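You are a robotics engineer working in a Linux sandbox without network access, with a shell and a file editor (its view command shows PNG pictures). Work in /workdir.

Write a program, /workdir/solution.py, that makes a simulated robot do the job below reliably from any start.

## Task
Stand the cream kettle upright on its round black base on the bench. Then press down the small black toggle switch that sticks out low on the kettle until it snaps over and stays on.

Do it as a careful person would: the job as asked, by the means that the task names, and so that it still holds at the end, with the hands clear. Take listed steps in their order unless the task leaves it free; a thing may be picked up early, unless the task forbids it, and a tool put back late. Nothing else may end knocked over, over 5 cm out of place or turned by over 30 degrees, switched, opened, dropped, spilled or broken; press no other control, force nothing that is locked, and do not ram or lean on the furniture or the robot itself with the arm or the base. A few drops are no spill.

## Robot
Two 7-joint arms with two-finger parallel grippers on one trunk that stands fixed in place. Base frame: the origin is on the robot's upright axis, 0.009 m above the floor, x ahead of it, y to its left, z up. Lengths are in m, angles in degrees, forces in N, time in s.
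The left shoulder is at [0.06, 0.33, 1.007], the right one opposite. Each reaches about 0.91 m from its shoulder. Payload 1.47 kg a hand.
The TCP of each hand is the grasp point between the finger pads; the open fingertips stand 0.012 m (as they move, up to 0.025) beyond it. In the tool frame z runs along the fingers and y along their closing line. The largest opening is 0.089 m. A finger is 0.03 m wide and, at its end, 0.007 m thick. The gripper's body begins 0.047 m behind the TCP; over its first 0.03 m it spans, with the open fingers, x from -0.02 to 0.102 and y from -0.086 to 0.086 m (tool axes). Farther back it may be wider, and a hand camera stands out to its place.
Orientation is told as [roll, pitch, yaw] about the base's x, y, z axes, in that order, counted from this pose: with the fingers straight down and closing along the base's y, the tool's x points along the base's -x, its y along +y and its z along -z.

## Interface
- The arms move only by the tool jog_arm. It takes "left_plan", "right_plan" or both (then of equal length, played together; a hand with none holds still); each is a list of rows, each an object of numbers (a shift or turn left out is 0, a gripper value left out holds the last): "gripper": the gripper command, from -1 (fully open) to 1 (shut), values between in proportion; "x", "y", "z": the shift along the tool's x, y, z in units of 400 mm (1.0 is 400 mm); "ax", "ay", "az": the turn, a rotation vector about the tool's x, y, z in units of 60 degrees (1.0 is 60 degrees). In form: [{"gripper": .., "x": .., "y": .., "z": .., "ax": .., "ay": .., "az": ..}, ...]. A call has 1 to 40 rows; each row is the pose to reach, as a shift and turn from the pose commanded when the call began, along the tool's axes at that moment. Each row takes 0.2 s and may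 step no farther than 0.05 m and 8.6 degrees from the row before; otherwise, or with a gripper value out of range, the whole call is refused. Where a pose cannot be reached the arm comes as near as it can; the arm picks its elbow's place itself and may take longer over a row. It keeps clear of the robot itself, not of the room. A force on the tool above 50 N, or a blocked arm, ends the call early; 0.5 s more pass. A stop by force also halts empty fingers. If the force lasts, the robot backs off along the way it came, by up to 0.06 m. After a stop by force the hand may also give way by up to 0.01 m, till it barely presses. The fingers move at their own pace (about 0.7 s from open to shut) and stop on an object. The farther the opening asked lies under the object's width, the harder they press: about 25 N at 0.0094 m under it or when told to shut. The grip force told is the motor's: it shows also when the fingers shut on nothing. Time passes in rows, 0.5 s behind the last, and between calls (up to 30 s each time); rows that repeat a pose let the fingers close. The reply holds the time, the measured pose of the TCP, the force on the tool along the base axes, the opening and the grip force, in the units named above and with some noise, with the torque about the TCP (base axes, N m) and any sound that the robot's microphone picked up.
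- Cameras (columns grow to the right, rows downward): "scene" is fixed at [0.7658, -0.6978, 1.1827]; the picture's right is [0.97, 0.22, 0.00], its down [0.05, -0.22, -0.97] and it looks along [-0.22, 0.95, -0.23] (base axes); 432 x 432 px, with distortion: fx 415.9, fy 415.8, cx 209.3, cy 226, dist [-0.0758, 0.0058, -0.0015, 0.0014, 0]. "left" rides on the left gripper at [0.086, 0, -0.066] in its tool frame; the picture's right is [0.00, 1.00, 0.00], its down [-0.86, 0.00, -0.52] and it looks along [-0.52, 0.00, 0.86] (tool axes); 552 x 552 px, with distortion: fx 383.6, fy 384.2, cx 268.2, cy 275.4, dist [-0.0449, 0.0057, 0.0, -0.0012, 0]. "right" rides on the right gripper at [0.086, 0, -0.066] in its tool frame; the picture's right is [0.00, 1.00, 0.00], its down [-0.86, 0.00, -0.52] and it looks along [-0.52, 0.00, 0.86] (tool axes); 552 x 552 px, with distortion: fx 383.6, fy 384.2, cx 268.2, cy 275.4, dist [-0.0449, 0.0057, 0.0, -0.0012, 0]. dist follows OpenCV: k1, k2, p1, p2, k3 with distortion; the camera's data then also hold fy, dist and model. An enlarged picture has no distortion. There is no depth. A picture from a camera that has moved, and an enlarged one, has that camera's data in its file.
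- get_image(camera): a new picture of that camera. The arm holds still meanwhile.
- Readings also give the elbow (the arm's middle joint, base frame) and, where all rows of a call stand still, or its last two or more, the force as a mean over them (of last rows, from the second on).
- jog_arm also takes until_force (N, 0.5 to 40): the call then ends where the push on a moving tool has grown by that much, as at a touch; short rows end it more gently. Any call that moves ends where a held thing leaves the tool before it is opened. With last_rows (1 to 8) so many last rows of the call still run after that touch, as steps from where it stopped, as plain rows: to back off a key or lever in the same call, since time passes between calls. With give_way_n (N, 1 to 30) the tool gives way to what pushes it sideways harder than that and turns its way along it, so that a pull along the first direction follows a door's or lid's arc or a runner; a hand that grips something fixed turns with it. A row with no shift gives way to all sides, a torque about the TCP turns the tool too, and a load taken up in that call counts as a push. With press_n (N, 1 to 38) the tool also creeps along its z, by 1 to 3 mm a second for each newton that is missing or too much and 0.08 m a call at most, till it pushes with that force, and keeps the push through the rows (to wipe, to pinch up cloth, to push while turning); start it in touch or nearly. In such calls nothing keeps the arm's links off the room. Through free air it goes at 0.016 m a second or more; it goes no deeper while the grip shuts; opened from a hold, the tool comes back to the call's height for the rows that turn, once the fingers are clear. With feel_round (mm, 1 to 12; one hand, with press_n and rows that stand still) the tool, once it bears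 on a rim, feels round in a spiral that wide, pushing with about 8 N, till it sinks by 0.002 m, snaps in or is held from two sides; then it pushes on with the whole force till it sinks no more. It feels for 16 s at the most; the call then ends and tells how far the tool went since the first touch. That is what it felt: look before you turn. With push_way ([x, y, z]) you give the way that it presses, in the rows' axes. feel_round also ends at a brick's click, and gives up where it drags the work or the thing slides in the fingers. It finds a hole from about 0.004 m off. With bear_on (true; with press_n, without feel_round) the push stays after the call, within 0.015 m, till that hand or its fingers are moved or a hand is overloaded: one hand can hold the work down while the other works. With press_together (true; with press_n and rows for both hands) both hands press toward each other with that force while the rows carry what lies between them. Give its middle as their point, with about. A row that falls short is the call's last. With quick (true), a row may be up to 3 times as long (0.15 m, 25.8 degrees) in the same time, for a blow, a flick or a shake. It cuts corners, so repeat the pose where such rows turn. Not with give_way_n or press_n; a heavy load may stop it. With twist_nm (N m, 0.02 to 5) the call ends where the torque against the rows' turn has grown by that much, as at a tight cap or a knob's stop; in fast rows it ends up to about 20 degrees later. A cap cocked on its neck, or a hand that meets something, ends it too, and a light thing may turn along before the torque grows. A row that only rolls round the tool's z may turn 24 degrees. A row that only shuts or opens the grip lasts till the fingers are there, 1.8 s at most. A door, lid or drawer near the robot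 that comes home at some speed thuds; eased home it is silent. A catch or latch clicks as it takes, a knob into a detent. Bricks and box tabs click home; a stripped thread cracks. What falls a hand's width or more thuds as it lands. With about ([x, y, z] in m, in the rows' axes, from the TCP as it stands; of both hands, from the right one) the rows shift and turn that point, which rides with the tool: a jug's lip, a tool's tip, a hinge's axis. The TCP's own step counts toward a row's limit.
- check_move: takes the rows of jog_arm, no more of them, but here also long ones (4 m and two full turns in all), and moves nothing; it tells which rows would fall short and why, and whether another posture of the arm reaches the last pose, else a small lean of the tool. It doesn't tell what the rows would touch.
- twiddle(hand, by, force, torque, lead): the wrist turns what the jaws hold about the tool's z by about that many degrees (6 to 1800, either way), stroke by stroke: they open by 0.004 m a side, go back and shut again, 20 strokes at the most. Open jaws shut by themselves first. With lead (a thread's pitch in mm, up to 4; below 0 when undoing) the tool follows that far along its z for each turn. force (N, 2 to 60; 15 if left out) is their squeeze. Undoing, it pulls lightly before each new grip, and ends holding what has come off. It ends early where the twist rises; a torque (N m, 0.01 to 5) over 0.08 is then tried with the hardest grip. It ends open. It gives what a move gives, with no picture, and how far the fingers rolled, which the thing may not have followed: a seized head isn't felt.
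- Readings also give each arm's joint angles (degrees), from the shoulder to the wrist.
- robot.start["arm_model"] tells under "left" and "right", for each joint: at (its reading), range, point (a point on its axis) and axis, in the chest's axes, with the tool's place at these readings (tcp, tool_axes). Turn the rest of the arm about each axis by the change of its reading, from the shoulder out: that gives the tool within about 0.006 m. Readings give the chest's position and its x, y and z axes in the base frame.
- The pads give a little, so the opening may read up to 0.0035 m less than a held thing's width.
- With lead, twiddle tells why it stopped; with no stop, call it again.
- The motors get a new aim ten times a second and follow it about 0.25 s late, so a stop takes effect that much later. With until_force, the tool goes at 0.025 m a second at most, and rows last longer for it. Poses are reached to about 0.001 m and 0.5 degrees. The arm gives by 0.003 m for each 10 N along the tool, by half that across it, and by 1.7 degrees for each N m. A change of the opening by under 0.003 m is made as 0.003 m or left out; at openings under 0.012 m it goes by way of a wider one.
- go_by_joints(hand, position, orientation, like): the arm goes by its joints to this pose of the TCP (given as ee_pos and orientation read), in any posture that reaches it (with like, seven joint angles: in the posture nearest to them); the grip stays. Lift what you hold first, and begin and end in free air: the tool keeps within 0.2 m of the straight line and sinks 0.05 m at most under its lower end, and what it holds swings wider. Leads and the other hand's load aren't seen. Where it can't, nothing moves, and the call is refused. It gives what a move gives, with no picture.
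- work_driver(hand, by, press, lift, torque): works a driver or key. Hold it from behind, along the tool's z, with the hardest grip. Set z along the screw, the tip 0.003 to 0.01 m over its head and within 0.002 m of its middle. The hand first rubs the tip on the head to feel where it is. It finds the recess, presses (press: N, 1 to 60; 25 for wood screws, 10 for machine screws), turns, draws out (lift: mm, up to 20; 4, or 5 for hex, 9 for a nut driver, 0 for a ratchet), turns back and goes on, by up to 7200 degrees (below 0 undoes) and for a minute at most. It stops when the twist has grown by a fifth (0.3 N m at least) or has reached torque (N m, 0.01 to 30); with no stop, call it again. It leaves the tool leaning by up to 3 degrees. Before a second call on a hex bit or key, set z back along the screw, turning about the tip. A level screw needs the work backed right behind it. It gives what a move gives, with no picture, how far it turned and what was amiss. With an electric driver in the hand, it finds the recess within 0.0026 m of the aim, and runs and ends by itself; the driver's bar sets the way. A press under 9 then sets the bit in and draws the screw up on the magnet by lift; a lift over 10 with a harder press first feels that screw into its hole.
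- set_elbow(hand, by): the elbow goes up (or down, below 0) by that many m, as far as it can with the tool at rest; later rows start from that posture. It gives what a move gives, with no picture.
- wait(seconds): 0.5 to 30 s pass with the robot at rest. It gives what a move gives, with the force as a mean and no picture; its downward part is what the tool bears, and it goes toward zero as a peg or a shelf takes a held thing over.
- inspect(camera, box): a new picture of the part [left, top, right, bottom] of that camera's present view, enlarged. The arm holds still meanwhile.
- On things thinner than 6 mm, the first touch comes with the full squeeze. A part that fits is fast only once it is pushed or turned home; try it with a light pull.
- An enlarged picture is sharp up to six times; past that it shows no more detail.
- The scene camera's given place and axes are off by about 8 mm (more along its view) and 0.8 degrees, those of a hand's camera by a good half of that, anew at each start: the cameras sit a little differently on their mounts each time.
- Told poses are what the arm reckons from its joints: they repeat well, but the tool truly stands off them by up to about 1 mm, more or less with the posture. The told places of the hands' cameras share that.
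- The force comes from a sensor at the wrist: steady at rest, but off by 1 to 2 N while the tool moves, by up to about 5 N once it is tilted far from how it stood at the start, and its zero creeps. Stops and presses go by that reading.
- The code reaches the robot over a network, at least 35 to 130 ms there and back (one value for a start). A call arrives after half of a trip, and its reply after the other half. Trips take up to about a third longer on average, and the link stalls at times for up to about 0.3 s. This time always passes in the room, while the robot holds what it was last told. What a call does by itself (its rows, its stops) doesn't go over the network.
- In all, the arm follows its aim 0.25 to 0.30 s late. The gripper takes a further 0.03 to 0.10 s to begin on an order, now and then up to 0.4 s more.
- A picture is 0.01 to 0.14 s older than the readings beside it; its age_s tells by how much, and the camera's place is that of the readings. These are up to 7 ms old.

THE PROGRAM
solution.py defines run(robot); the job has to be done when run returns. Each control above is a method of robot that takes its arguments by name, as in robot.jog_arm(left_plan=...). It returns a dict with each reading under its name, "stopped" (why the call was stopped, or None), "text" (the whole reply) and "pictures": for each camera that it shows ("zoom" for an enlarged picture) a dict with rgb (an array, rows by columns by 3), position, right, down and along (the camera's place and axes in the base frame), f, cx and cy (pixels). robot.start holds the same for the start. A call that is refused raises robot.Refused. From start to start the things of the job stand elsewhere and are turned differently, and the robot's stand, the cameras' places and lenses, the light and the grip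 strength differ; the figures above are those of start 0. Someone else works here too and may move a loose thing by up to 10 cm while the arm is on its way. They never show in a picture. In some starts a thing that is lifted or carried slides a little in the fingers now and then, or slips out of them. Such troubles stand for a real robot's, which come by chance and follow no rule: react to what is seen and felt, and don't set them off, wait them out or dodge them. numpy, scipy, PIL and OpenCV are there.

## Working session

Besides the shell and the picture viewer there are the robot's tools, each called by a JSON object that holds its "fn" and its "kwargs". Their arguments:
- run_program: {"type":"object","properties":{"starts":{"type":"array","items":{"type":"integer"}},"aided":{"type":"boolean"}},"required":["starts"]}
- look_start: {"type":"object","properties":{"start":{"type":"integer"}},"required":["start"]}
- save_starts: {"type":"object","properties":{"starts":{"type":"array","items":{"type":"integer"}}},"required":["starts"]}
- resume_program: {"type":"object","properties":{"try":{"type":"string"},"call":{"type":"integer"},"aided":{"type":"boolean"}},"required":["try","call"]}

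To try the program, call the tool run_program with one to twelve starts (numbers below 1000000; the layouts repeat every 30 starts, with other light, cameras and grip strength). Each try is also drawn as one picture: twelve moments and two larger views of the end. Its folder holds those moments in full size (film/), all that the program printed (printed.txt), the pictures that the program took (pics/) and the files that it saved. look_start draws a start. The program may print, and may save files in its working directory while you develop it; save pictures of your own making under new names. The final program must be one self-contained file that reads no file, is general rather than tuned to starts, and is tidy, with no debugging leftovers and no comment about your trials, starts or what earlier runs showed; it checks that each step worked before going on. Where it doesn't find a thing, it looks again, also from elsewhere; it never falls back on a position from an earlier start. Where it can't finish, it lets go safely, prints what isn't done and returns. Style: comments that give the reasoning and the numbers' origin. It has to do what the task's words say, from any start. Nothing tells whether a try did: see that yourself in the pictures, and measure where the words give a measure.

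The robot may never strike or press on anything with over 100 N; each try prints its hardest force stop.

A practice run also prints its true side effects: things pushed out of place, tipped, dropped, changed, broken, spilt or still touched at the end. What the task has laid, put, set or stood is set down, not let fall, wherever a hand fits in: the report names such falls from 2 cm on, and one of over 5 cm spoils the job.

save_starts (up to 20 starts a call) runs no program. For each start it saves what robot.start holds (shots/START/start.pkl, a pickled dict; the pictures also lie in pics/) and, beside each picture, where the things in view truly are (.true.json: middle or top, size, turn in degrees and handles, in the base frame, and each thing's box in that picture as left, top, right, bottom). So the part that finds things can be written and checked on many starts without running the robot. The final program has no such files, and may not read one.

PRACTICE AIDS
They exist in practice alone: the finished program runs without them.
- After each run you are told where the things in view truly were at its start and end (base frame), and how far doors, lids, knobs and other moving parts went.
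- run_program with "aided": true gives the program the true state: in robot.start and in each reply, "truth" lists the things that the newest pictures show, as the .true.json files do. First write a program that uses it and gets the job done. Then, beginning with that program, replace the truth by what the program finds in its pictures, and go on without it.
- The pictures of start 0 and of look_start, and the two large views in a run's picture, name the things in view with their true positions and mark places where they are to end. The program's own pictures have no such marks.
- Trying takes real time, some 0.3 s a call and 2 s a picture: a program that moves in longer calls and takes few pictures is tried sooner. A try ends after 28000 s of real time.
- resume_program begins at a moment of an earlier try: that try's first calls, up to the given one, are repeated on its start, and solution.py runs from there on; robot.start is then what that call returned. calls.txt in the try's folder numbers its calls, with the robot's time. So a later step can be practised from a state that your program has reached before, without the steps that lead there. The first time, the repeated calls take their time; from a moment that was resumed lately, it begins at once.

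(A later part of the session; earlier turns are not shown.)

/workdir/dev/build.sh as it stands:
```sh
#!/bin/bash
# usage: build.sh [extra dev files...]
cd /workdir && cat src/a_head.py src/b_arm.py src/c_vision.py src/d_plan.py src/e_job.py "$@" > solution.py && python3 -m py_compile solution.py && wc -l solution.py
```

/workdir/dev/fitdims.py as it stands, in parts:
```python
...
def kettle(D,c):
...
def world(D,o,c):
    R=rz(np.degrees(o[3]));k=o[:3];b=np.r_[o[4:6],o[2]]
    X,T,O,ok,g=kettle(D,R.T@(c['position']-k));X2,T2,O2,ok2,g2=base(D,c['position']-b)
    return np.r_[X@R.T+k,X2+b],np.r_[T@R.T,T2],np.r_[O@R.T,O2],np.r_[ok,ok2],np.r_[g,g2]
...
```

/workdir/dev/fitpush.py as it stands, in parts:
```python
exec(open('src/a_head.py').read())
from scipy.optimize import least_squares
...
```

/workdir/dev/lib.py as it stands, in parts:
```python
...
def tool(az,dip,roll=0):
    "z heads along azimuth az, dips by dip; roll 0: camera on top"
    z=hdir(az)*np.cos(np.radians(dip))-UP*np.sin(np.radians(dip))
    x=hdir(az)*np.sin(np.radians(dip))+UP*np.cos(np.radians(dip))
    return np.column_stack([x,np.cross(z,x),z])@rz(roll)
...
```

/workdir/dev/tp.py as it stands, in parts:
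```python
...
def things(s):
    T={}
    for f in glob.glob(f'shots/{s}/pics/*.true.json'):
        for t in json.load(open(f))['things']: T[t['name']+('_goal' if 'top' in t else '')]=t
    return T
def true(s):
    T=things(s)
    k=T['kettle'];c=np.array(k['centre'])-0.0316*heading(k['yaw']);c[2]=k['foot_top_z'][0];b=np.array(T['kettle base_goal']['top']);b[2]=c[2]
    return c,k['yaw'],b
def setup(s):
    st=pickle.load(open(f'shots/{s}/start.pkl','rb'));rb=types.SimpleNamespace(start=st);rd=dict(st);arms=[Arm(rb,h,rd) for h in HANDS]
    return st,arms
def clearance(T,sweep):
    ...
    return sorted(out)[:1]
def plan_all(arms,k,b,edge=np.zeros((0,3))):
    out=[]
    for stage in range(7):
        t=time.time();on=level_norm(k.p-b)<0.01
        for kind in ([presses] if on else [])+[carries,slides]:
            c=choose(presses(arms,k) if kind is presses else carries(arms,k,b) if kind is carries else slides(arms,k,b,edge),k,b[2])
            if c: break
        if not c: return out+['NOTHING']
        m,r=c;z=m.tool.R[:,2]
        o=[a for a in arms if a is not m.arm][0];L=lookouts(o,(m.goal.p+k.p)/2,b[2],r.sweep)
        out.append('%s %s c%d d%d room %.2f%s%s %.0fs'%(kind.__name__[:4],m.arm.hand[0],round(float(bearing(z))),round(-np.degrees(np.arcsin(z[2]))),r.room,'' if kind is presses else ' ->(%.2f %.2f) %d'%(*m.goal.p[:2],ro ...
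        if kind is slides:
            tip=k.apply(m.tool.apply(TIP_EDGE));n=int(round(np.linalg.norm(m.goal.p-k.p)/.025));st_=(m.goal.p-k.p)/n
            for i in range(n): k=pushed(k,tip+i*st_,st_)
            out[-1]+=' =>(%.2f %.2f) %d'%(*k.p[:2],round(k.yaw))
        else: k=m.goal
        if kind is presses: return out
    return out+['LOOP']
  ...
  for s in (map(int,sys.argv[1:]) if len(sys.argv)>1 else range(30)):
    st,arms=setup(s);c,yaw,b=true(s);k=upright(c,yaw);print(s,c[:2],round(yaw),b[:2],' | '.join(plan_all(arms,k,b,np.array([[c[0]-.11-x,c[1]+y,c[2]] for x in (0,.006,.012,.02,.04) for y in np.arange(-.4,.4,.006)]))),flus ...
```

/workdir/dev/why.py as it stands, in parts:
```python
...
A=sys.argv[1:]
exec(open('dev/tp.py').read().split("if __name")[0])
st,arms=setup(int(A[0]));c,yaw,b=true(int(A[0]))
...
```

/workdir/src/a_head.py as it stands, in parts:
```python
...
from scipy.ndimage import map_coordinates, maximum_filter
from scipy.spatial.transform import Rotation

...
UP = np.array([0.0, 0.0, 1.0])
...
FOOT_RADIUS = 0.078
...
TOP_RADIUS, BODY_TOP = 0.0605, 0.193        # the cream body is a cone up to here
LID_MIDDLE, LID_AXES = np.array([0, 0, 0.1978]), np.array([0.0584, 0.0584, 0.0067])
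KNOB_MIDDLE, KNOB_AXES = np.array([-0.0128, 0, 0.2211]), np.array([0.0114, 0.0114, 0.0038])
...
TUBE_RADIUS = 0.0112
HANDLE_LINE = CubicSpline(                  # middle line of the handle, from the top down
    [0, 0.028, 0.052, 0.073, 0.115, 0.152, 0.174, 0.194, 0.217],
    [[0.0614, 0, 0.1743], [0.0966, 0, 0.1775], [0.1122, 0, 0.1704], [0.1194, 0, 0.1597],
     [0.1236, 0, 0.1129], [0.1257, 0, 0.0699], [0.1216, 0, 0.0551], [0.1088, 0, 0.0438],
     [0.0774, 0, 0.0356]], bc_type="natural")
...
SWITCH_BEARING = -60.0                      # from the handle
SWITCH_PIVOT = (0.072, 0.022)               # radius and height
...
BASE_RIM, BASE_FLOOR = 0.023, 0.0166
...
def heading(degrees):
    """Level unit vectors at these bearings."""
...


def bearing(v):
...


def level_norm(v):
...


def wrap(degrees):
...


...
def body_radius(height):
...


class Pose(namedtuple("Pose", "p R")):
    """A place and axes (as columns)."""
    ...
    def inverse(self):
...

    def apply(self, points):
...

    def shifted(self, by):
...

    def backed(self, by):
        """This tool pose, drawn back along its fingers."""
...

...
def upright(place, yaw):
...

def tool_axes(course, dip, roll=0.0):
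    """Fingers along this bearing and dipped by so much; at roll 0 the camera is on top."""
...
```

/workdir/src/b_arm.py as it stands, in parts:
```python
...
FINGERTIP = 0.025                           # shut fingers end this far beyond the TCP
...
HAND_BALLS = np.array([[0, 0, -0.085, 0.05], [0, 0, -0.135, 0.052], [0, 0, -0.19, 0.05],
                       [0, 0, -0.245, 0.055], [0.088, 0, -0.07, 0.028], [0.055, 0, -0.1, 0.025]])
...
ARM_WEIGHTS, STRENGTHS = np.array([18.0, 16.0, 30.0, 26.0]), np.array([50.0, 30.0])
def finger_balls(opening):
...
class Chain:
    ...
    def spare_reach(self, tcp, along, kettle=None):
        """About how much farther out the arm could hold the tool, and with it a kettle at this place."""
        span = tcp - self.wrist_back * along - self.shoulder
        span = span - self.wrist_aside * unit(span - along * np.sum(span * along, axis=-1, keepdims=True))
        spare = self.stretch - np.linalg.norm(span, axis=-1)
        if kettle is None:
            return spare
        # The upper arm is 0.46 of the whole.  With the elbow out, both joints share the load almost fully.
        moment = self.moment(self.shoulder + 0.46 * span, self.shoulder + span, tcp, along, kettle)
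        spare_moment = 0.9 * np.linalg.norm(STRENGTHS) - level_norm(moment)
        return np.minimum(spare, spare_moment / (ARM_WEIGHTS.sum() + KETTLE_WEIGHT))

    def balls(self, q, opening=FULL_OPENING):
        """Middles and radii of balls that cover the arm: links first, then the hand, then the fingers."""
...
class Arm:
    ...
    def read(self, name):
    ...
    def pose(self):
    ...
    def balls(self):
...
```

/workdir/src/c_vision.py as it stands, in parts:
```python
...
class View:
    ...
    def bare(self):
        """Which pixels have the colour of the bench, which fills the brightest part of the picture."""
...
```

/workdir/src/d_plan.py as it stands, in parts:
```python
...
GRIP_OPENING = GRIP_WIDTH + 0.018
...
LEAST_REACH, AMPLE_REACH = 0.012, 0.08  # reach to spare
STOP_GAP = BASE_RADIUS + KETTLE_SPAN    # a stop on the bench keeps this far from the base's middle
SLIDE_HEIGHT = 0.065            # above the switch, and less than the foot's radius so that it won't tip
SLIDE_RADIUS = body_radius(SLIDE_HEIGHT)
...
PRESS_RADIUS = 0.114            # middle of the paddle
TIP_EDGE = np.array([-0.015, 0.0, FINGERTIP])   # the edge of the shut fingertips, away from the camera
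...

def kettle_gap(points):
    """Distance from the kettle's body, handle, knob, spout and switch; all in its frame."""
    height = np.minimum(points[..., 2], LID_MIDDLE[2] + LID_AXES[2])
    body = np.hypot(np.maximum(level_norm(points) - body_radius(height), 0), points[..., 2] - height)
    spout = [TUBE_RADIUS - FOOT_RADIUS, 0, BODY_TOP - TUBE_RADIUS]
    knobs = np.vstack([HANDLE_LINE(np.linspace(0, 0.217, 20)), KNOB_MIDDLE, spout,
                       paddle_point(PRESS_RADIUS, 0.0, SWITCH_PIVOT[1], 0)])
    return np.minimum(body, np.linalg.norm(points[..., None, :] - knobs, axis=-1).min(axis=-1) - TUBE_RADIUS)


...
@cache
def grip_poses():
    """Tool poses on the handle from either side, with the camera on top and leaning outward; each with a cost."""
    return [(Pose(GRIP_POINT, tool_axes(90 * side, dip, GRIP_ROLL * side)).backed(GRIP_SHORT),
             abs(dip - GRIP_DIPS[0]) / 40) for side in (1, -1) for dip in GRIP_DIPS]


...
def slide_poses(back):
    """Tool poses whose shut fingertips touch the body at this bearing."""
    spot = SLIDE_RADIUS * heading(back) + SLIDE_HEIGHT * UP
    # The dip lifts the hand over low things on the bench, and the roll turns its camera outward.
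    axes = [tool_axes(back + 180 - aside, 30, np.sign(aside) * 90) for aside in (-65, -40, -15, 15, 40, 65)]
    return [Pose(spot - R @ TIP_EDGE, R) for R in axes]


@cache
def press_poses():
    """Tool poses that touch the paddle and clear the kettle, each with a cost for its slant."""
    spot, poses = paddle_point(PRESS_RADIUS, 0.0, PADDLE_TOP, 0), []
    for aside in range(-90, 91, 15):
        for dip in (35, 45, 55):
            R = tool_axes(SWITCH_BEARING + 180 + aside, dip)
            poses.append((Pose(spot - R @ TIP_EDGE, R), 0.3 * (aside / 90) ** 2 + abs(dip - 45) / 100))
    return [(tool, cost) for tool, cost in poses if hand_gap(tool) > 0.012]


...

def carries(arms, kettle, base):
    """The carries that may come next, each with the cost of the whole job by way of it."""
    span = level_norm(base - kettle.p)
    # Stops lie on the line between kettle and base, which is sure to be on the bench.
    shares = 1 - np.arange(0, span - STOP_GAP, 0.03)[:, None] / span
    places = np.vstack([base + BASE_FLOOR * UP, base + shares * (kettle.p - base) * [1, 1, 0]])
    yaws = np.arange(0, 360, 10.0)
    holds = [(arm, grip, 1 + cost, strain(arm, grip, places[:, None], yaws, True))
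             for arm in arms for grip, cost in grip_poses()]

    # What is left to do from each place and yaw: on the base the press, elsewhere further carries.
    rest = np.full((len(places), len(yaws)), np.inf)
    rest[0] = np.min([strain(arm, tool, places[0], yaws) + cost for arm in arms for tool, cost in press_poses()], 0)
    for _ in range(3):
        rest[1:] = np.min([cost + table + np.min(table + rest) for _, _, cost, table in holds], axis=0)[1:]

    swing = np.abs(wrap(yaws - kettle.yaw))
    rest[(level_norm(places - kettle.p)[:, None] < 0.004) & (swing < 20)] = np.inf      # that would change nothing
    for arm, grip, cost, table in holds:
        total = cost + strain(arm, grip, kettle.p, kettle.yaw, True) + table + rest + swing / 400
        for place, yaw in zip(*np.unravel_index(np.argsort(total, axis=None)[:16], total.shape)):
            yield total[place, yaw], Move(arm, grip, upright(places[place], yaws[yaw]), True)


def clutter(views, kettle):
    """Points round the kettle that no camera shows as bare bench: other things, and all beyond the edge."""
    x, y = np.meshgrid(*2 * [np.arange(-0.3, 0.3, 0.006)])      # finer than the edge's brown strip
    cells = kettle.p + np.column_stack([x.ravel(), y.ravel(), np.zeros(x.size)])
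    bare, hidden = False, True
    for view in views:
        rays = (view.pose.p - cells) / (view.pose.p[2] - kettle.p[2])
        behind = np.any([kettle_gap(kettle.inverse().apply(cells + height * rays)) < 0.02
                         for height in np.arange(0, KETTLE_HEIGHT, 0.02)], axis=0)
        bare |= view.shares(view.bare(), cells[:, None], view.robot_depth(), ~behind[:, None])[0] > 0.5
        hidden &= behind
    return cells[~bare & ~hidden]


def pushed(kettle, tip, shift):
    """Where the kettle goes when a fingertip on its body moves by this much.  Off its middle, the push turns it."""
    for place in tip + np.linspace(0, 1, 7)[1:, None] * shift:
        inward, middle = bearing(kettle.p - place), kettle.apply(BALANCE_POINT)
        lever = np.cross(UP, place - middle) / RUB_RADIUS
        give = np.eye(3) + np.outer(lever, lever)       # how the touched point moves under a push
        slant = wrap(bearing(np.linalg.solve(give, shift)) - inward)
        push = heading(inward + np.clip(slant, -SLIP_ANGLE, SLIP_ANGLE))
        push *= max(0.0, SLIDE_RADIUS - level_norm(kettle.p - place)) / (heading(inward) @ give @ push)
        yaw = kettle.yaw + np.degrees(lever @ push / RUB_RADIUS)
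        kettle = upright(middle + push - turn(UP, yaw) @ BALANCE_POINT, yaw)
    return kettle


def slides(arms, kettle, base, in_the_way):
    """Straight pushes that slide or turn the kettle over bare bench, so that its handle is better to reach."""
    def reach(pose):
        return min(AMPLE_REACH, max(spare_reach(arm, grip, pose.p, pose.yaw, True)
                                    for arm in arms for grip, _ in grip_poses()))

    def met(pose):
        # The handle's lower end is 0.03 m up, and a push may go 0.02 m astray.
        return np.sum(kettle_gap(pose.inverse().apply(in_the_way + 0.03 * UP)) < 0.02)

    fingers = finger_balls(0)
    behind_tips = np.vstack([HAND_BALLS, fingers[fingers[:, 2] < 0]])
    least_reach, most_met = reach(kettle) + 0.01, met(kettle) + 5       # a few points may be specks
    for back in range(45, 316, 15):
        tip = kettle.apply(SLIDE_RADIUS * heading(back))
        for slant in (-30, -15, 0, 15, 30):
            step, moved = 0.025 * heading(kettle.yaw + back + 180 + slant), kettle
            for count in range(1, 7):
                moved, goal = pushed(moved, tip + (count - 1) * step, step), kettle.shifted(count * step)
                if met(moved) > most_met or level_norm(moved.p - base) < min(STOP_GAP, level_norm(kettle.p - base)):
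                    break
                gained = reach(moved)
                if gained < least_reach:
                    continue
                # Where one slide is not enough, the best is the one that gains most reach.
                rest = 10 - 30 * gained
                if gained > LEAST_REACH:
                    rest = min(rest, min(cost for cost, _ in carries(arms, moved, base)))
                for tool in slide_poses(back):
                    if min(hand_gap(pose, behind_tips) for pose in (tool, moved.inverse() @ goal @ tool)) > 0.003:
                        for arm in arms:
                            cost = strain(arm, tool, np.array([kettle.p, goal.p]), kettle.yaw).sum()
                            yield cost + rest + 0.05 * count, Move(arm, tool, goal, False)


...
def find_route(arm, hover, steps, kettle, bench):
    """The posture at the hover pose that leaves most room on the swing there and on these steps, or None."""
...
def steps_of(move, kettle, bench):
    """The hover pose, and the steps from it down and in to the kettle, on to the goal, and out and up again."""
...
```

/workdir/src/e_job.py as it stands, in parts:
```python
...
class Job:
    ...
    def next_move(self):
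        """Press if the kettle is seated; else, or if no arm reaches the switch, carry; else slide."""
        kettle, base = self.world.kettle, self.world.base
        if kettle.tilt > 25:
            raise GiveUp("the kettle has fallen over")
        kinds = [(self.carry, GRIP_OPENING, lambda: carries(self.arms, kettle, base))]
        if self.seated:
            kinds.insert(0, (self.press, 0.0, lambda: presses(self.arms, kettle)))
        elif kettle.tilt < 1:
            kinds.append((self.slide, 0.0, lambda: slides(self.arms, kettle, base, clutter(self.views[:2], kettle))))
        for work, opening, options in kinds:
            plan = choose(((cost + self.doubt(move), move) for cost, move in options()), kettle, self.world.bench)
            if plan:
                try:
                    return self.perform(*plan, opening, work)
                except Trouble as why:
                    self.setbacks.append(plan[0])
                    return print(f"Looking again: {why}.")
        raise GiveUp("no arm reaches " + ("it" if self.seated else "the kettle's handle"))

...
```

```bash
cd /workdir && python3 - <<'E'
s=open('src/b_arm.py').read()
s=s.replace("0.9 * np.linalg.norm(STRENGTHS)","0.92 * np.linalg.norm(STRENGTHS)");open('src/b_arm.py','w').write(s)
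p=open('src/d_plan.py').read()
def swap(a,b,new):
    global p
    p=p[:p.index(a)]+new+p[p.index(b):]
cl=p[p.index('def clutter('):p.index('def pushed(')]
p=p.replace(cl,'')
swap('def carries(','    yaws = np.arange(0, 360, 10.0)',cl+'''def stops(kettle, base, in_the_way):
    """Places to change the grip: on the line from kettle to base, and nearer to the robot where the bench is bare."""
    span = level_norm(base - kettle.p)
    shares = 1 - np.arange(0, span - STOP_GAP, 0.03)[:, None] / span
    rows = [base + shares * (kettle.p - base) * [1, 1, 0]]
    for _ in range(3):
        nearer = rows[-1] - 0.035 * heading(bearing(rows[-1]))
        met = np.sum(level_norm(nearer[:, None] - in_the_way) < FOOT_RADIUS + 0.03, axis=1)
        rows.append(nearer[(met <= SPECKS) & (level_norm(nearer - base) > STOP_GAP)])
    return np.vstack(rows)


def carries(arms, kettle, base, in_the_way):
    """The carries that may come next, each with the cost of the whole job by way of it."""
    places = np.vstack([base + BASE_FLOOR * UP, stops(kettle, base, in_the_way)])
''')
p=p.replace("met(kettle) + 5       # a few points may be specks","met(kettle) + SPECKS").replace("SLIDE_HEIGHT = ","SPECKS = 5                      # so many points of clutter may be mere specks on the bench\nSLIDE_HEIGHT = ",1)
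p=p.replace('''                # Where one slide is not enough, the best is the one that gains most reach.
                rest = 10 - 30 * gained
                if gained > LEAST_REACH:
                    rest = min(rest, min(cost for cost, _ in carries(arms, moved, base)))
''','''                # A push is not exact, and one may not be enough, so each centimetre gained counts by itself.
                rest = [cost for cost, _ in carries(arms, moved, base, in_the_way)] if gained > LEAST_REACH else []
                rest = min(rest + [8.0]) + 40 * (AMPLE_REACH - gained)
''')
open('src/d_plan.py','w').write(p)
p=open('src/e_job.py').read()
p=p.replace("        kinds = [(self.carry, GRIP_OPENING, lambda: carries(self.arms, kettle, base))]","        in_the_way = clutter(self.views[:2], upright([*kettle.p[:2], self.world.bench], kettle.yaw))\n        kinds = [(self.carry, GRIP_OPENING, lambda: carries(self.arms, kettle, base, in_the_way))]").replace("slides(self.arms, kettle, base, clutter(self.views[:2], kettle))","slides(self.arms, kettle, base, in_the_way)")
open('src/e_job.py','w').write(p)
t=open('dev/tp.py').read()
t=t.replace("carries(arms,k,b)","carries(arms,k,b,edge)").replace("c[0]-.11-x","min(c[0],b[0])-.13-x").replace("for x in (0,.006,.012,.02,.04)","for x in np.arange(0,.1,.006)")
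t=t.replace("def plan_all(arms,k,b,edge=np.zeros((0,3))):","def plan_all(arms,k,b,edge=np.zeros((0,3)),T=None):").replace("        if kind is slides:","        if T and clearance(T,r.sweep) and clearance(T,r.sweep)[0][0]<.06: out[-1]+=str(clearance(T,r.sweep))\n        if kind is slides:").replace(".4,.006)])))",".4,.006)]),things(s)))")
open('dev/tp.py','w').write(t)
E
dev/build.sh dev/wrap.py; export OMP_NUM_THREADS=1; (timeout 550 python3 dev/tp.py $(seq 0 14) > /tmp/a.txt 2>&1 & timeout 550 python3 dev/tp.py $(seq 15 29) > /tmp/b.txt 2>&1; wait); cat /tmp/a.txt /tmp/b.txt | sed 's/| pres.*room 1.00 0s//'
```

```text
1421 solution.py
0 [0.74 0.16] -40 [ 0.68 -0.14] carr r c90 d10 room 0.17 ->(0.68 -0.14) -70 8s 
1 [0.77 0.08] -171 [ 0.75 -0.17] carr l c90 d10 room 0.68 ->(0.75 -0.17) -170 1s 
2 [0.7  0.21] -114 [ 0.71 -0.12] carr l c90 d22 room 0.78 ->(0.71 -0.12) -130 4s 
3 [0.77 0.3 ] -127 [ 0.64 -0.04] carr l c90 d22 room 0.83 ->(0.64 -0.04) -130 4s 
4 [0.88 0.2 ] -101 [ 0.91 -0.2 ] carr l c90 d10 room 0.63 ->(0.85 0.05) -120 1s | carr r c90 d10 room 0.54 ->(0.91 -0.20) -130 1s 
5 [0.7  0.15] -156 [ 0.78 -0.13] carr l c90 d22 room 0.67 ->(0.78 -0.13) -160 2s 
6 [0.8  0.04] -173 [ 0.85 -0.23] carr r c-90 d10 room 0.45 ->(0.85 -0.23) 160 1s 
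7 [ 0.67 -0.01] -165 [ 0.73 -0.29] carr r c-90 d10 room 0.86 ->(0.73 -0.29) 170 1s 
8 [ 0.7  -0.06] 88 [ 0.78 -0.35] carr r c-90 d22 room 0.61 ->(0.78 -0.35) 140 3s 
9 [0.72 0.15] -69 [ 0.77 -0.3 ] carr r c90 d22 room 0.97 ->(0.77 -0.30) -70 4s 
10 [ 0.68 -0.08] -10 [ 0.7  -0.34] carr r c90 d10 room 0.52 ->(0.70 -0.34) -50 4s 
11 [0.91 0.2 ] -85 [ 0.72 -0.28] slid l c70 d30 room 0.83 ->(0.92 0.27) -85 4s[(0.01, 'lid')] =>(0.94 0.24) -106 | carr l c90 d10 room 0.27 ->(0.72 -0.03) -100 10s | carr r c90 d22 room 0.97 ->(0.72 -0.28) -100 3s 
12 [0.66 0.27] 87 [ 0.73 -0.05] carr l c-90 d22 room 0.72 ->(0.73 -0.05) 110 2s 
13 [0.68 0.18] -58 [ 0.79 -0.29] carr r c90 d10 room 0.73 ->(0.79 -0.29) -90 2s 
14 [0.76 0.08] 126 [ 0.7  -0.24] carr r c-90 d10 room 0.44 ->(0.70 -0.24) 140 3s 
15 [ 0.8  -0.05] -81 [ 0.58 -0.2 ] carr r c90 d22 room 0.83 ->(0.58 -0.20) -80 4s | pres r c120 d45 room 0.86 0s
16 [0.81 0.11] 50 [ 0.67 -0.2 ] carr l c-90 d10 room 0.61 ->(0.67 -0.20) 40 2s 
17 [0.75 0.14] -13 [ 0.68 -0.17] slid r c55 d30 room 0.99 ->(0.67 0.27) -13 3s =>(0.73 0.26) -54 | carr l c90 d10 room 0.88 ->(0.68 -0.17) -120 1s 
18 [0.62 0.29] -74 [ 0.85 -0.09] carr r c90 d10 room 0.77 ->(0.85 -0.09) -120 1s 
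19 [0.69 0.23] 37 [ 0.79 -0.12] carr l c-90 d22 room 0.33 ->(0.67 0.17) 130 11s | carr r c-90 d22 room 0.84 ->(0.79 -0.12) 160 2s 
20 [0.88 0.08] -164 [ 0.69 -0.17] carr l c90 d10 room 0.47 ->(0.69 -0.17) -160 2s 
21 [0.69 0.08] -75 [ 0.62 -0.23] carr l c90 d10 room 0.84 ->(0.62 -0.23) -130 3s | pres r c120 d45 room 0.87 0s
22 [0.62 0.17] -35 [ 0.61 -0.14] carr r c90 d10 room 1.00 ->(0.61 -0.14) -60 0s 
23 [ 0.77 -0.  ] 173 [ 0.67 -0.23] carr l c90 d10 room 0.85 ->(0.67 -0.23) 180 1s 
24 [0.69 0.19] 109 [ 0.63 -0.15] carr l c-90 d22 room 0.75 ->(0.63 -0.15) 100 3s 
25 [0.59 0.21] 174 [ 0.84 -0.02] carr r c-90 d10 room 0.66 ->(0.84 -0.02) 160 1s 
26 [0.8  0.08] -119 [ 0.62 -0.21] carr l c90 d10 room 0.63 ->(0.62 -0.21) -140 2s 
27 [ 0.72 -0.44] 37 [ 0.38 -0.66] carr r c-90 d10 room 1.00 ->(0.38 -0.66) -10 5s 
28 [0.8  0.14] 170 [ 0.8  -0.23] carr r c-90 d10 room 0.59 ->(0.80 -0.23) 160 1s 
29 [0.79 0.22] -137 [ 0.67 -0.15] carr l c90 d22 room 0.94 ->(0.67 -0.15) -130 4s 
```

```bash
cd /workdir && cat > /tmp/s.py <<'E'
import sys
A=sys.argv[1:]
exec(open('dev/tp.py').read().split("if __name")[0])
s=int(A[0]);st,arms=setup(s);c,yaw,b=true(s);k=upright(c,yaw);T=things(s)
print([(n,t['centre'],t['size']) for n,t in T.items() if 'centre' in t and 'size' in t and not n.startswith('kettle') and level_norm(np.array(t['centre'])-c)<.4])
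def reach(pose): return max(spare_reach(arm, grip, pose.p, pose.yaw, True) for arm in arms for grip, _ in grip_poses())
print(reach(k))
seen=set()
for cost,m in sorted(slides(arms,k,b,np.zeros((0,3))),key=lambda o:o[0]):
    if cost==np.inf or len(seen)>22: break
    tip=k.apply(m.tool.apply(TIP_EDGE));n=int(round(np.linalg.norm(m.goal.p-k.p)/.025));st_=(m.goal.p-k.p)/n;kk=k
    for i in range(n): kk=pushed(kk,tip+i*st_,st_)
    key=(round(kk.yaw,2))
    if key in seen: continue
    seen.add(key);r=find_route(m.arm,*steps_of(m,k,b[2]),k,b[2])
    print('%.2f'%cost,m.arm.hand,'back',round(float(bearing(tip-k.p))),'course',round(float(bearing(st_))),n,kk.p[:2],round(kk.yaw),'reach %.3f'%reach(kk),r and (round(r.room,2),clearance(T,r.sweep)))
E
OMP_NUM_THREADS=1 python3 /tmp/s.py 11
```

```text
[('lid', [0.675, 0.352, 0.913], [0.17, 0.098, 0.017])]
0.004711758504601294
5.95 left back -130 course 80 3 [0.94 0.24] -106 reach 0.016 (np.float64(0.83), [(0.01, 'lid')])
6.02 left back -130 course 80 4 [0.95 0.25] -111 reach 0.016 (np.float64(0.83), [(0.001, 'lid')])
6.02 left back -130 course 80 2 [0.93 0.23] -100 reach 0.015 (np.float64(0.83), [(0.028, 'lid')])
6.09 left back -130 course 80 5 [0.95 0.25] -112 reach 0.016 (np.float64(0.82), [(0.001, 'lid')])
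```

View /workdir/runs/011_start11/film.png

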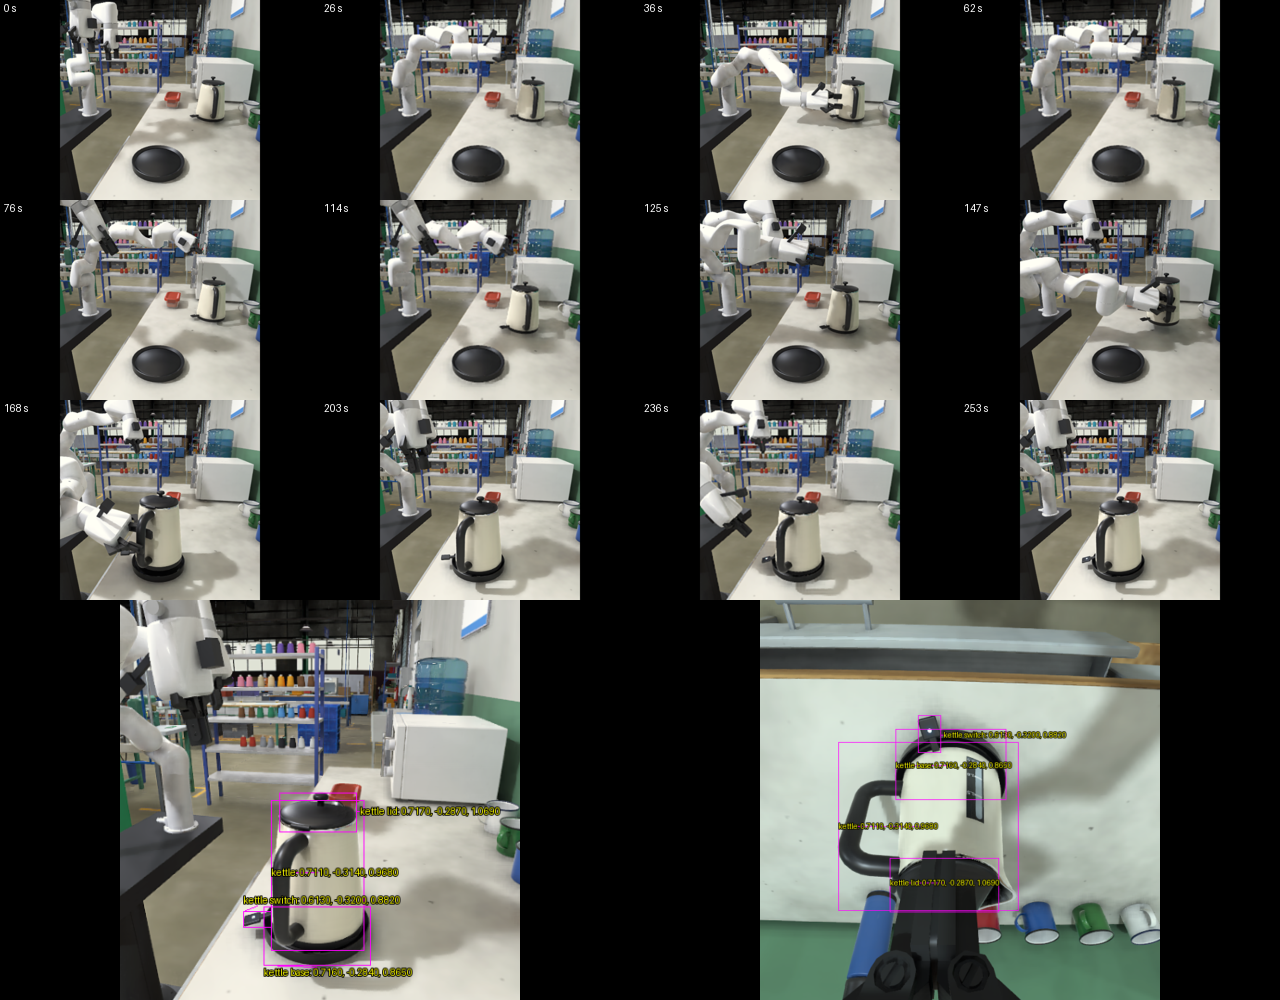

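```bash
cd /workdir && python3 - <<'E'
p=open('src/d_plan.py').read()
def swap(a,b,new):
    global p
    p=p[:p.index(a)]+new+p[p.index(b):]
swap('def kettle_gap(','@cache\ndef grip_poses','''def parts_gap(points):
    """Distance from the kettle's handle, knob, spout and switch; all in its frame."""
    spout = [TUBE_RADIUS - FOOT_RADIUS, 0, BODY_TOP - TUBE_RADIUS]
    parts = np.vstack([HANDLE_LINE(np.linspace(0, 0.217, 20)), KNOB_MIDDLE, spout,
                       PRESS_RADIUS * heading(SWITCH_BEARING) + SWITCH_PIVOT[1] * UP])
    return cdist(points.reshape(-1, 3), parts).min(axis=1).reshape(points.shape[:-1]) - TUBE_RADIUS


def kettle_gap(points):
    """Distance from the whole kettle, in its frame."""
    height = np.minimum(points[..., 2], LID_MIDDLE[2] + LID_AXES[2])
    body = np.hypot(np.maximum(level_norm(points) - body_radius(height), 0), points[..., 2] - height)
    return np.minimum(body, parts_gap(points))


def hand_gap(tool, balls=HAND_BALLS, gap=kettle_gap):
    """Distance from the kettle to these balls of the hand."""
    return np.min(gap(tool.apply(balls[:, :3])) - balls[:, 3])


''')
swap('    # The dip lifts the hand over low things','@cache\ndef press_poses','''    poses = []
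    for aside in (-90, -65, -40, -15, 15, 40, 65, 90):
        # The dip lifts the hand over low things on the bench, and the roll turns its camera outward.
        R = tool_axes(back + 180 - aside, 30, np.sign(aside) * 90)
        # Fingers that lie along the body reach past the spot and push with their sides.
        poses.append(Pose(spot - R @ TIP_EDGE, R).backed(-FINGERTIP / 2 if abs(aside) == 90 else 0.0))
    return poses


''')
swap('    def reach(pose):','    def met(pose)','''    def reach(pose):
        # The turn may come out a third more or less than reckoned.
        yaws = kettle.yaw + wrap(pose.yaw - kettle.yaw) * np.array([2, 4]) / 3
        return min(AMPLE_REACH, max(spare_reach(arm, grip, pose.p, yaws, True).min()
                                    for arm in arms for grip, _ in grip_poses()))

    def clear(tool):
        return hand_gap(tool) > 0.003 and hand_gap(tool, finger_balls(0), parts_gap) > 0.008

''')
swap('    fingers = finger_balls(0)\n','    least_reach, most_met','')
p=p.replace("if min(hand_gap(pose, behind_tips) for pose in (tool, moved.inverse() @ goal @ tool)) > 0.003:","if clear(tool) and clear(moved.inverse() @ goal @ tool):")
open('src/d_plan.py','w').write(p)
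h=open('src/a_head.py').read()
h=h.replace("from scipy.spatial.transform","from scipy.spatial.distance import cdist\nfrom scipy.spatial.transform");open('src/a_head.py','w').write(h)
E
export OMP_NUM_THREADS=1; python3 /tmp/s.py 11 | head -12;  python3 /tmp/s.py 17 | head -14; cat dev/cover.py
```

```text
[('lid', [0.675, 0.352, 0.913], [0.17, 0.098, 0.017])]
0.004711758504601294
[]
-0.06195874058936979
2.62 left back 24 course -163 6 [0.63 0.07] 17 reach 0.098 (np.float64(1.0), [])
2.85 right back -50 course 137 6 [0.67 0.26] -43 reach 0.092 (np.float64(0.92), [])
2.97 right back -58 course 137 6 [0.7  0.25] -52 reach 0.092 (np.float64(1.0), [])
3.56 left back 24 course -163 5 [0.64 0.08] 10 reach 0.060 (np.float64(1.0), [])
3.59 right back -73 course 122 6 [0.73 0.26] -54 reach 0.078 (np.float64(0.99), [])
3.59 right back -65 course 122 6 [0.71 0.27] -46 reach 0.080 (np.float64(0.58), [])
3.85 right back -50 course 137 5 [0.68 0.24] -36 reach 0.043 (np.float64(0.95), [])
3.97 right back -58 course 137 5 [0.7  0.24] -46 reach 0.072 (np.float64(1.0), [])
4.93 right back -50 course 122 6 [0.67 0.27] -11 reach -0.032 (np.float64(0.76), [])
5.07 right back -58 course 122 6 [0.69 0.28] -32 reach 0.040 (np.float64(1.0), [])
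6.32 left back 62 course -88 5 [0.71 0.07] -25 reach 0.033 (np.float64(0.82), [])
11.11 right back -73 course 122 5 [0.73 0.24] -48 reach 0.060 (np.float64(1.0), [])
import sys
sys.argv=['x'];__name__='m'
exec(open('dev/tp.py').read())
import functools
_g=list(grip_poses());_p=list(press_poses());grip_poses=lambda:_g;press_poses=lambda:_p
_pp={s:list(push_poses(s)) for s in(1,-1)};push_poses=lambda s:_pp[s]
st,arms=setup(0)
L=[true(s) for s in range(30) if s!=27]
def feasible(k,b): return np.isfinite(min(c for c,_ in carries(arms,k,b)))
def slide_ok(k,b,lim,gap):
    to=bearing(b-k.p)
    for course in np.arange(0,360,15):
        for length in (0.04,0.07,0.1,0.13,0.16,0.2):
            g=k.shifted(length*heading(course));a=np.radians(course-to)
            off=length*abs(np.sin(a)) if np.cos(a)>0 else length
            if off>lim or level_norm(g.p-b)<gap: continue
            back=course+180-k.yaw
            if abs(wrap(back))<25: continue
            ok=False
            for aside in(90,65,40,-40,-65,-90):
                spot=(body_radius(.06)+.015)*heading(back)+.06*UP
                tool=Pose(spot,tool_axes(back+180-aside,30,90*np.sign(aside))).backed(.012)
                if hand_gap(tool)>0 and any(np.isfinite(strain(a,tool,np.array([k.p,g.p]),k.yaw).sum()) for a in arms): ok=True;break
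            if ok and feasible(g,b): return True
    return False
rng=np.random.default_rng(1);n=0;res=[]
t=time.time()
while time.time()-t<500 and n<400:
    c,_,b=L[rng.integers(len(L))];c=c+np.r_[rng.normal(0,.02,2),0];k=upright(c,rng.uniform(-180,180));n+=1
    if level_norm(c-b)<.235: n-=1;continue
    if feasible(k,b): res.append('direct');continue
    p=any(c<10 for c,_ in pushes(arms,k,b));s1=slide_ok(k,b,.035,.19);s2=s1 or slide_ok(k,b,.2,.19)
    res.append('push%d corridor%d free%d'%(p,s1,s2));
    if not s1: print(c[:2],round(k.yaw),b[:2],res[-1],flush=True)
import collections;print(n,collections.Counter(res))
```

```bash
cd /workdir && cat > /tmp/s2.py <<'E'
import sys
exec(open('dev/tp.py').read().split("if __name")[0])
s=11;st,arms=setup(s);c,yaw,b=true(s);k=upright(c,yaw)
def reach(pose): return max(spare_reach(arm, grip, pose.p, pose.yaw, True) for arm in arms for grip, _ in grip_poses())
for back in (120,135,150,165):
  tip=k.apply(SLIDE_RADIUS*heading(back))
  for slant in (0,5,10,15):
    step=.025*heading(k.yaw+back+180+slant);m=k
    for i in range(6): m=pushed(m,tip+i*step,step)
    g=k.shifted(6*step)
    print(back,slant,m.p[:2],round(m.yaw),'%.3f'%reach(m),[('%.3f %.3f'%(hand_gap(t),hand_gap(m.inverse()@g@t)),spare_reach(arms[0],t,np.array([k.p,g.p]),k.yaw,False).round(3).tolist()) for t in slide_poses(back)[:2]])
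E
OMP_NUM_THREADS=1 python3 /tmp/s2.py
```

```text
120 0 [0.8 0.1] -67 0.034 [('0.004 0.018', [-0.081, 0.045]), ('0.032 0.042', [-0.171, -0.039])]
120 5 [0.8  0.09] -77 0.049 [('0.004 0.010', [-0.081, 0.037]), ('0.032 0.037', [-0.171, -0.046])]
120 10 [0.8  0.09] -88 0.058 [('0.004 0.001', [-0.081, 0.027]), ('0.032 0.030', [-0.171, -0.055])]
120 15 [0.8 0.1] -99 0.069 [('0.004 -0.008', [-0.081, 0.017]), ('0.032 0.023', [-0.171, -0.064])]
135 0 [0.83 0.07] -71 0.028 [('0.004 0.015', [-0.029, 0.064]), ('0.032 0.041', [-0.101, 0.005])]
135 5 [0.83 0.07] -81 0.042 [('0.004 0.007', [-0.029, 0.053]), ('0.032 0.035', [-0.101, -0.005])]
135 10 [0.83 0.07] -92 0.050 [('0.004 -0.002', [-0.029, 0.041]), ('0.032 0.028', [-0.101, -0.016])]
135 15 [0.83 0.08] -102 0.050 [('0.004 -0.012', [-0.029, 0.029]), ('0.032 0.020', [-0.101, -0.028])]
150 0 [0.86 0.06] -75 0.018 [('0.004 0.012', [0.013, 0.064]), ('0.032 0.038', [-0.034, 0.033])]
150 5 [0.86 0.06] -86 0.030 [('0.004 0.003', [0.013, 0.051]), ('0.032 0.032', [-0.034, 0.021])]
150 10 [0.86 0.06] -96 0.036 [('0.004 -0.006', [0.013, 0.038]), ('0.032 0.025', [-0.034, 0.008])]
150 15 [0.86 0.06] -106 0.032 [('0.004 -0.016', [0.013, 0.025]), ('0.032 0.017', [-0.034, -0.005])]
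165 0 [0.89 0.05] -80 0.004 [('0.004 0.008', [0.044, 0.05]), ('0.032 0.035', [0.023, 0.043])]
165 5 [0.89 0.05] -91 0.015 [('0.004 -0.001', [0.044, 0.037]), ('0.032 0.029', [0.023, 0.03])]
165 10 [0.89 0.05] -101 0.018 [('0.004 -0.010', [0.044, 0.024]), ('0.032 0.021', [0.023, 0.017])]
165 15 [0.89 0.06] -110 0.014 [('0.004 -0.020', [0.044, 0.012]), ('0.032 0.013', [0.023, 0.005])]
```

```bash
cd /workdir && python3 - <<'E'
p=open('src/d_plan.py').read()
p=p.replace("        return hand_gap(tool) > 0.003 and hand_gap(tool, finger","        # The hand's flat side faces the kettle, and is 0.012 m slimmer than its balls.\n        return hand_gap(tool) > -0.007 and hand_gap(tool, finger").replace("(-30, -15, 0, 15, 30)","(-30, -18, -8, 0, 8, 18, 30)")
open('src/d_plan.py','w').write(p)
E
cat > dev/cover.py <<'E'
import sys
seed=int(sys.argv[1]);lim=float(sys.argv[2])
exec(open('dev/tp.py').read().split("if __name")[0])
st,arms=setup(0)
L=[true(s) for s in range(30) if s!=27]
rng=np.random.default_rng(seed);t=time.time();n=0;direct=0
while time.time()-t<lim:
    c,_,b=L[rng.integers(len(L))];e=min(c[0],b[0])-.13;c=c+np.r_[rng.normal(0,.03,2),0];k=upright(c,rng.uniform(-180,180))
    if level_norm(c-b)<.2 or c[0]<e+.09: continue
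    n+=1;edge=np.array([[e-x,c[1]+y,c[2]] for x in np.arange(0,.1,.006) for y in np.arange(-.6,.6,.006)])
    if min(c for c,_ in carries(arms,k,b,edge))<2: direct+=1;continue
    r=plan_all(arms,k,b,edge)
    import re
    print(c[:2],round(k.yaw),b[:2],' '.join(x[:6]+(x[x.index('=>'):] if '=>' in x else '') for x in r),flush=True)
print(n,direct)
E
export OMP_NUM_THREADS=1; python3 /tmp/s.py 11 | head -8; (timeout 560 python3 dev/cover.py 1 400 > /tmp/a.txt 2>&1 & timeout 560 python3 dev/cover.py 2 400 > /tmp/b.txt 2>&1; wait); cat /tmp/a.txt /tmp/b.txt
```

```text
[('lid', [0.675, 0.352, 0.913], [0.17, 0.098, 0.017])]
0.004711758504601294
5.68 left back 57 course -107 6 [0.85 0.07] -107 reach 0.044 (np.float64(0.94), [(0.054, 'lid')])
6.34 left back 72 course -92 6 [0.88 0.06] -111 reach 0.026 (np.float64(0.66), [(0.025, 'lid')])
6.68 left back 57 course -107 5 [0.86 0.09] -102 reach 0.036 (np.float64(0.94), [(0.04, 'lid')])
7.21 left back 80 course -92 6 [0.89 0.05] -97 reach 0.018 (np.float64(1.0), [(0.05, 'lid')])
[0.93 0.18] 104 [ 0.72 -0.28] carr l carr r pres r
[0.79 0.3 ] -35 [ 0.64 -0.04] slid l=>(0.76 0.43) -69 carr l pres r
[0.86 0.26] 150 [ 0.91 -0.2 ] carr l carr r pres r
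[0.78 0.04] 33 [ 0.75 -0.17] slid r=>(0.72 0.12) 47 carr l carr r pres l
[ 0.74 -0.  ] 4 [ 0.67 -0.23] slid r=>(0.63 0.09) -12 carr r pres r
[0.67 0.26] 128 [ 0.79 -0.12] carr l carr r pres l
[0.92 0.18] 50 [ 0.72 -0.28] slid l=>(0.92 0.13) 72 NOTHIN
[0.76 0.05] 32 [ 0.75 -0.17] slid r=>(0.71 0.13) 46 carr l carr r pres l
[0.8 0.1] -28 [ 0.67 -0.2 ] slid l=>(0.75 0.04) -40 carr r pres r
[0.84 0.19] -43 [ 0.72 -0.28] slid l=>(0.83 0.33) -77 carr l carr r pres r
[0.82 0.08] -45 [ 0.62 -0.21] slid l=>(0.75 0.02) -58 carr r pres r
[ 0.85 -0.01] -49 [ 0.85 -0.23] NOTHIN
[0.69 0.16] 99 [ 0.78 -0.13] carr l carr r pres l
[0.87 0.18] 150 [ 0.91 -0.2 ] carr l carr r pres r
[0.75 0.21] 2 [ 0.71 -0.12] slid l=>(0.65 0.11) 36 carr l pres l
[0.77 0.06] 97 [ 0.7  -0.24] carr l carr r pres l
[ 0.78 -0.04] -35 [ 0.67 -0.23] carr r pres r
[0.79 0.23] 1 [ 0.67 -0.15] slid l=>(0.69 0.12) 17 carr l pres r
[0.8  0.11] 38 [ 0.62 -0.21] carr l pres r
[ 0.81 -0.01] 94 [ 0.85 -0.23] carr l carr r pres r
[0.79 0.18] 22 [ 0.67 -0.15] slid l=>(0.74 0.05) 57 carr l pres r
[0.69 0.2 ] 38 [ 0.79 -0.29] carr l carr r pres r
[0.57 0.2 ] 11 [ 0.84 -0.02] carr l carr r pres l
[0.87 0.04] 13 [ 0.69 -0.17] slid l=>(0.88 -0.02) 44 slid r=>(0.90 0.02) 54 NOTHIN
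[0.66 0.25] -31 [ 0.79 -0.12] carr l carr r pres r
[0.66 0.2 ] -147 [ 0.79 -0.29] carr r pres r
[0.8  0.17] 135 [ 0.8  -0.23] carr l carr r pres r
[0.67 0.19] 44 [ 0.79 -0.29] carr l carr r pres r
[0.76 0.25] -12 [ 0.73 -0.05] slid l=>(0.67 0.37) -28 carr l pres r
[0.8  0.09] -168 [ 0.8  -0.23] carr l carr r pres r
[0.67 0.19] 52 [ 0.79 -0.12] carr l carr r pres l
[0.83 0.15] -156 [ 0.8  -0.23] carr l carr r pres r
[0.8  0.15] 18 [ 0.8  -0.23] slid l=>(0.74 0.03) 52 carr l carr r pres r
[0.81 0.07] 27 [ 0.7  -0.24] slid l=>(0.77 -0.02) 47 carr l pres r
[0.92 0.23] 54 [ 0.72 -0.28] slid l=>(0.93 0.17) 75 NOTHIN
[0.79 0.05] -2 [ 0.67 -0.23] slid r=>(0.69 0.14) -36 carr r pres r
[ 0.68 -0.08] -5 [ 0.78 -0.35] slid r=>(0.65 0.00) -35 carr r pres r
[0.76 0.02] -1 [ 0.7  -0.24] slid r=>(0.66 0.12) -35 carr r pres r
[0.74 0.1 ] 59 [ 0.75 -0.17] carr l carr r pres l
[0.88 0.24] -107 [ 0.91 -0.2 ] carr l carr r pres r
[0.89 0.23] -136 [ 0.91 -0.2 ] carr l carr r pres r
[ 0.7  -0.03] -8 [ 0.78 -0.35] slid r=>(0.65 0.10) -46 carr r pres r
[0.77 0.1 ] -12 [ 0.62 -0.21] slid l=>(0.71 0.06) -27 carr r pres r
[0.91 0.19] 161 [ 0.72 -0.28] slid l=>(0.82 0.07) 138 carr r pres r
[0.89 0.09] 76 [ 0.69 -0.17] carr l pres l
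[0.82 0.1 ] 15 [ 0.8  -0.23] slid l=>(0.75 -0.01) 49 slid r=>(0.76 0.03) 59 carr l carr r pres r
[0.94 0.21] -147 [ 0.72 -0.28] carr l pres l
[0.79 0.  ] -22 [ 0.85 -0.23] slid r=>(0.75 0.07) -49 carr r pres r
[0.64 0.3 ] 5 [ 0.73 -0.05] slid l=>(0.63 0.43) -35 carr l pres r
[0.66 0.27] 12 [ 0.73 -0.05] carr l carr l pres l
[ 0.78 -0.01] -10 [ 0.67 -0.23] slid r=>(0.70 0.10) -44 carr r pres r
[0.86 0.21] 22 [ 0.91 -0.2 ] slid l=>(0.84 0.08) 60 carr l carr r pres r
[0.59 0.19] 27 [ 0.84 -0.02] carr l carr r pres l
[ 0.77 -0.08] -28 [ 0.58 -0.2 ] carr r pres r
[0.9  0.27] 19 [ 0.91 -0.2 ] slid l=>(0.88 0.14) 57 NOTHIN
[0.95 0.25] 95 [ 0.72 -0.28] NOTHIN
[0.95 0.04] -47 [ 0.69 -0.17] NOTHIN
[0.86 0.13] -10 [ 0.69 -0.17] slid l=>(0.81 0.01) 29 slid r=>(0.74 0.08) 42 carr l pres r
[0.7  0.17] 13 [ 0.78 -0.13] slid l=>(0.67 0.14) 26 carr l carr r pres l
[0.62 0.17] 0 [ 0.84 -0.02] carr l carr r carr r pres l
[0.89 0.2 ] -62 [ 0.72 -0.28] slid l=>(0.81 0.08) -78 carr r pres r
[0.75 0.22] 27 [ 0.68 -0.14] carr l pres r
[0.91 0.08] -99 [ 0.69 -0.17] slid l=>(0.88 -0.04) -110 carr r pres r
[0.9  0.08] -116 [ 0.69 -0.17] carr l pres l
[0.88 0.2 ] 9 [ 0.91 -0.2 ] slid l=>(0.84 0.08) 46 carr l carr l carr r pres r
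[0.73 0.21] -24 [ 0.68 -0.17] slid r=>(0.70 0.30) -58 carr l pres r
[0.85 0.17] 11 [ 0.8  -0.23] slid l=>(0.77 0.05) 27 slid r=>(0.77 0.17) 40 carr l carr r pres r
169 102
[0.6  0.19] 22 [ 0.84 -0.02] carr l carr r carr r carr r pres l
[0.76 0.07] 61 [ 0.75 -0.17] carr l carr r pres l
[0.8  0.16] 66 [ 0.8  -0.23] carr l carr r pres r
[0.82 0.12] -65 [ 0.67 -0.2 ] carr r pres r
[0.78 0.14] 70 [ 0.7  -0.24] carr l carr r pres l
[0.9 0.2] 41 [ 0.72 -0.28] slid l=>(0.88 0.09) 68 carr l carr r pres r
[0.87 0.22] -144 [ 0.91 -0.2 ] carr l carr r pres r
[0.66 0.29] 27 [ 0.85 -0.09] carr l carr r carr r pres l
[0.8  0.02] 102 [ 0.85 -0.23] carr l carr r pres r
[0.74 0.2 ] -19 [ 0.68 -0.14] slid l=>(0.68 0.32) -54 carr l pres r
[0.78 0.12] 41 [ 0.8  -0.23] carr l carr r pres r
[0.83 0.05] -16 [ 0.75 -0.17] slid r=>(0.76 0.16) -50 carr r pres r
[0.68 0.2 ] 41 [ 0.79 -0.12] carr l carr r pres l
[0.8  0.12] -41 [ 0.8  -0.23] slid l=>(0.77 0.01) -54 carr r pres r
[ 0.79 -0.05] 21 [ 0.58 -0.2 ] slid r=>(0.72 0.08) 36 carr l pres r
[0.94 0.08] 146 [ 0.69 -0.17] slid l=>(0.98 0.15) 135 NOTHIN
[0.75 0.  ] -12 [ 0.67 -0.23] slid r=>(0.67 0.12) -47 carr r pres r
[0.93 0.19] -50 [ 0.91 -0.2 ] slid l=>(0.94 0.33) -85 NOTHIN
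[0.77 0.16] -39 [ 0.68 -0.17] slid l=>(0.69 0.11) -53 carr r pres r
[0.88 0.06] -78 [ 0.69 -0.17] slid l=>(0.88 -0.03) -95 carr r pres r
[0.71 0.11] -11 [ 0.78 -0.13] slid r=>(0.69 0.25) -48 carr l pres l
[0.7  0.09] -9 [ 0.7  -0.24] slid l=>(0.67 0.02) -21 carr r pres r
[0.84 0.15] 167 [ 0.67 -0.2 ] carr r pres l
[0.79 0.11] 57 [ 0.75 -0.17] carr l carr r pres l
[0.73 0.16] -22 [ 0.68 -0.14] slid r=>(0.68 0.27) -49 carr l pres r
[0.66 0.18] -20 [ 0.61 -0.14] carr r pres r
[0.82 0.17] -3 [ 0.8  -0.23] slid l=>(0.75 0.04) 17 slid l=>(0.75 0.00) 34 carr l carr r pres r
[0.86 0.24] -43 [ 0.91 -0.2 ] slid l=>(0.86 0.37) -78 carr l carr r pres r
[0.78 0.26] 37 [ 0.64 -0.04] carr l pres r
[0.81 0.06] -17 [ 0.62 -0.21] slid r=>(0.75 0.16) -44 carr r pres r
[0.67 0.18] -5 [ 0.79 -0.29] slid l=>(0.66 0.05) 35 carr l carr r pres r
[0.91 0.2 ] -161 [ 0.72 -0.28] carr l pres l
[0.59 0.21] 89 [ 0.84 -0.02] carr l carr r pres l
[0.79 0.18] 180 [ 0.8  -0.23] carr r pres r
[0.9  0.21] 43 [ 0.72 -0.28] slid l=>(0.89 0.10) 70 carr l carr r pres r
[0.73 0.14] -22 [ 0.77 -0.3 ] slid l=>(0.70 0.00) -37 carr r pres r
[0.71 0.22] -9 [ 0.71 -0.12] slid r=>(0.68 0.32) -49 carr l pres r
[0.94 0.18] 179 [ 0.72 -0.28] slid l=>(0.94 0.12) -172 NOTHIN
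[0.69 0.12] 27 [ 0.78 -0.13] carr l carr r pres l
[0.69 0.17] 57 [ 0.77 -0.3 ] carr l carr r pres r
[0.74 0.13] 5 [ 0.77 -0.3 ] slid l=>(0.66 0.05) 32 carr l carr r pres r
[0.86 0.07] -76 [ 0.69 -0.17] carr r pres r
[0.68 0.17] -23 [ 0.77 -0.3 ] carr r pres r
[0.79 0.1 ] -25 [ 0.75 -0.17] slid r=>(0.77 0.24) -60 carr l pres l
[0.89 0.19] 117 [ 0.91 -0.2 ] carr l carr r pres r
[0.74 0.13] -15 [ 0.77 -0.3 ] slid l=>(0.70 -0.00) -30 carr r pres r
[0.65 0.23] 69 [ 0.79 -0.29] carr l carr r pres r
[ 0.81 -0.09] 33 [ 0.58 -0.2 ] slid r=>(0.74 -0.03) 47 carr l pres r
[0.85 0.19] 112 [ 0.91 -0.2 ] carr l carr r pres r
[0.72 0.14] -5 [ 0.77 -0.3 ] slid l=>(0.68 0.02) 34 carr l carr r pres r
[0.68 0.03] 32 [ 0.73 -0.29] carr l carr r pres r
[0.92 0.07] 131 [ 0.69 -0.17] carr l pres l
[0.79 0.13] 72 [ 0.75 -0.17] carr l carr r pres l
[0.68 0.22] -140 [ 0.79 -0.29] carr l carr r pres r
157 103
```

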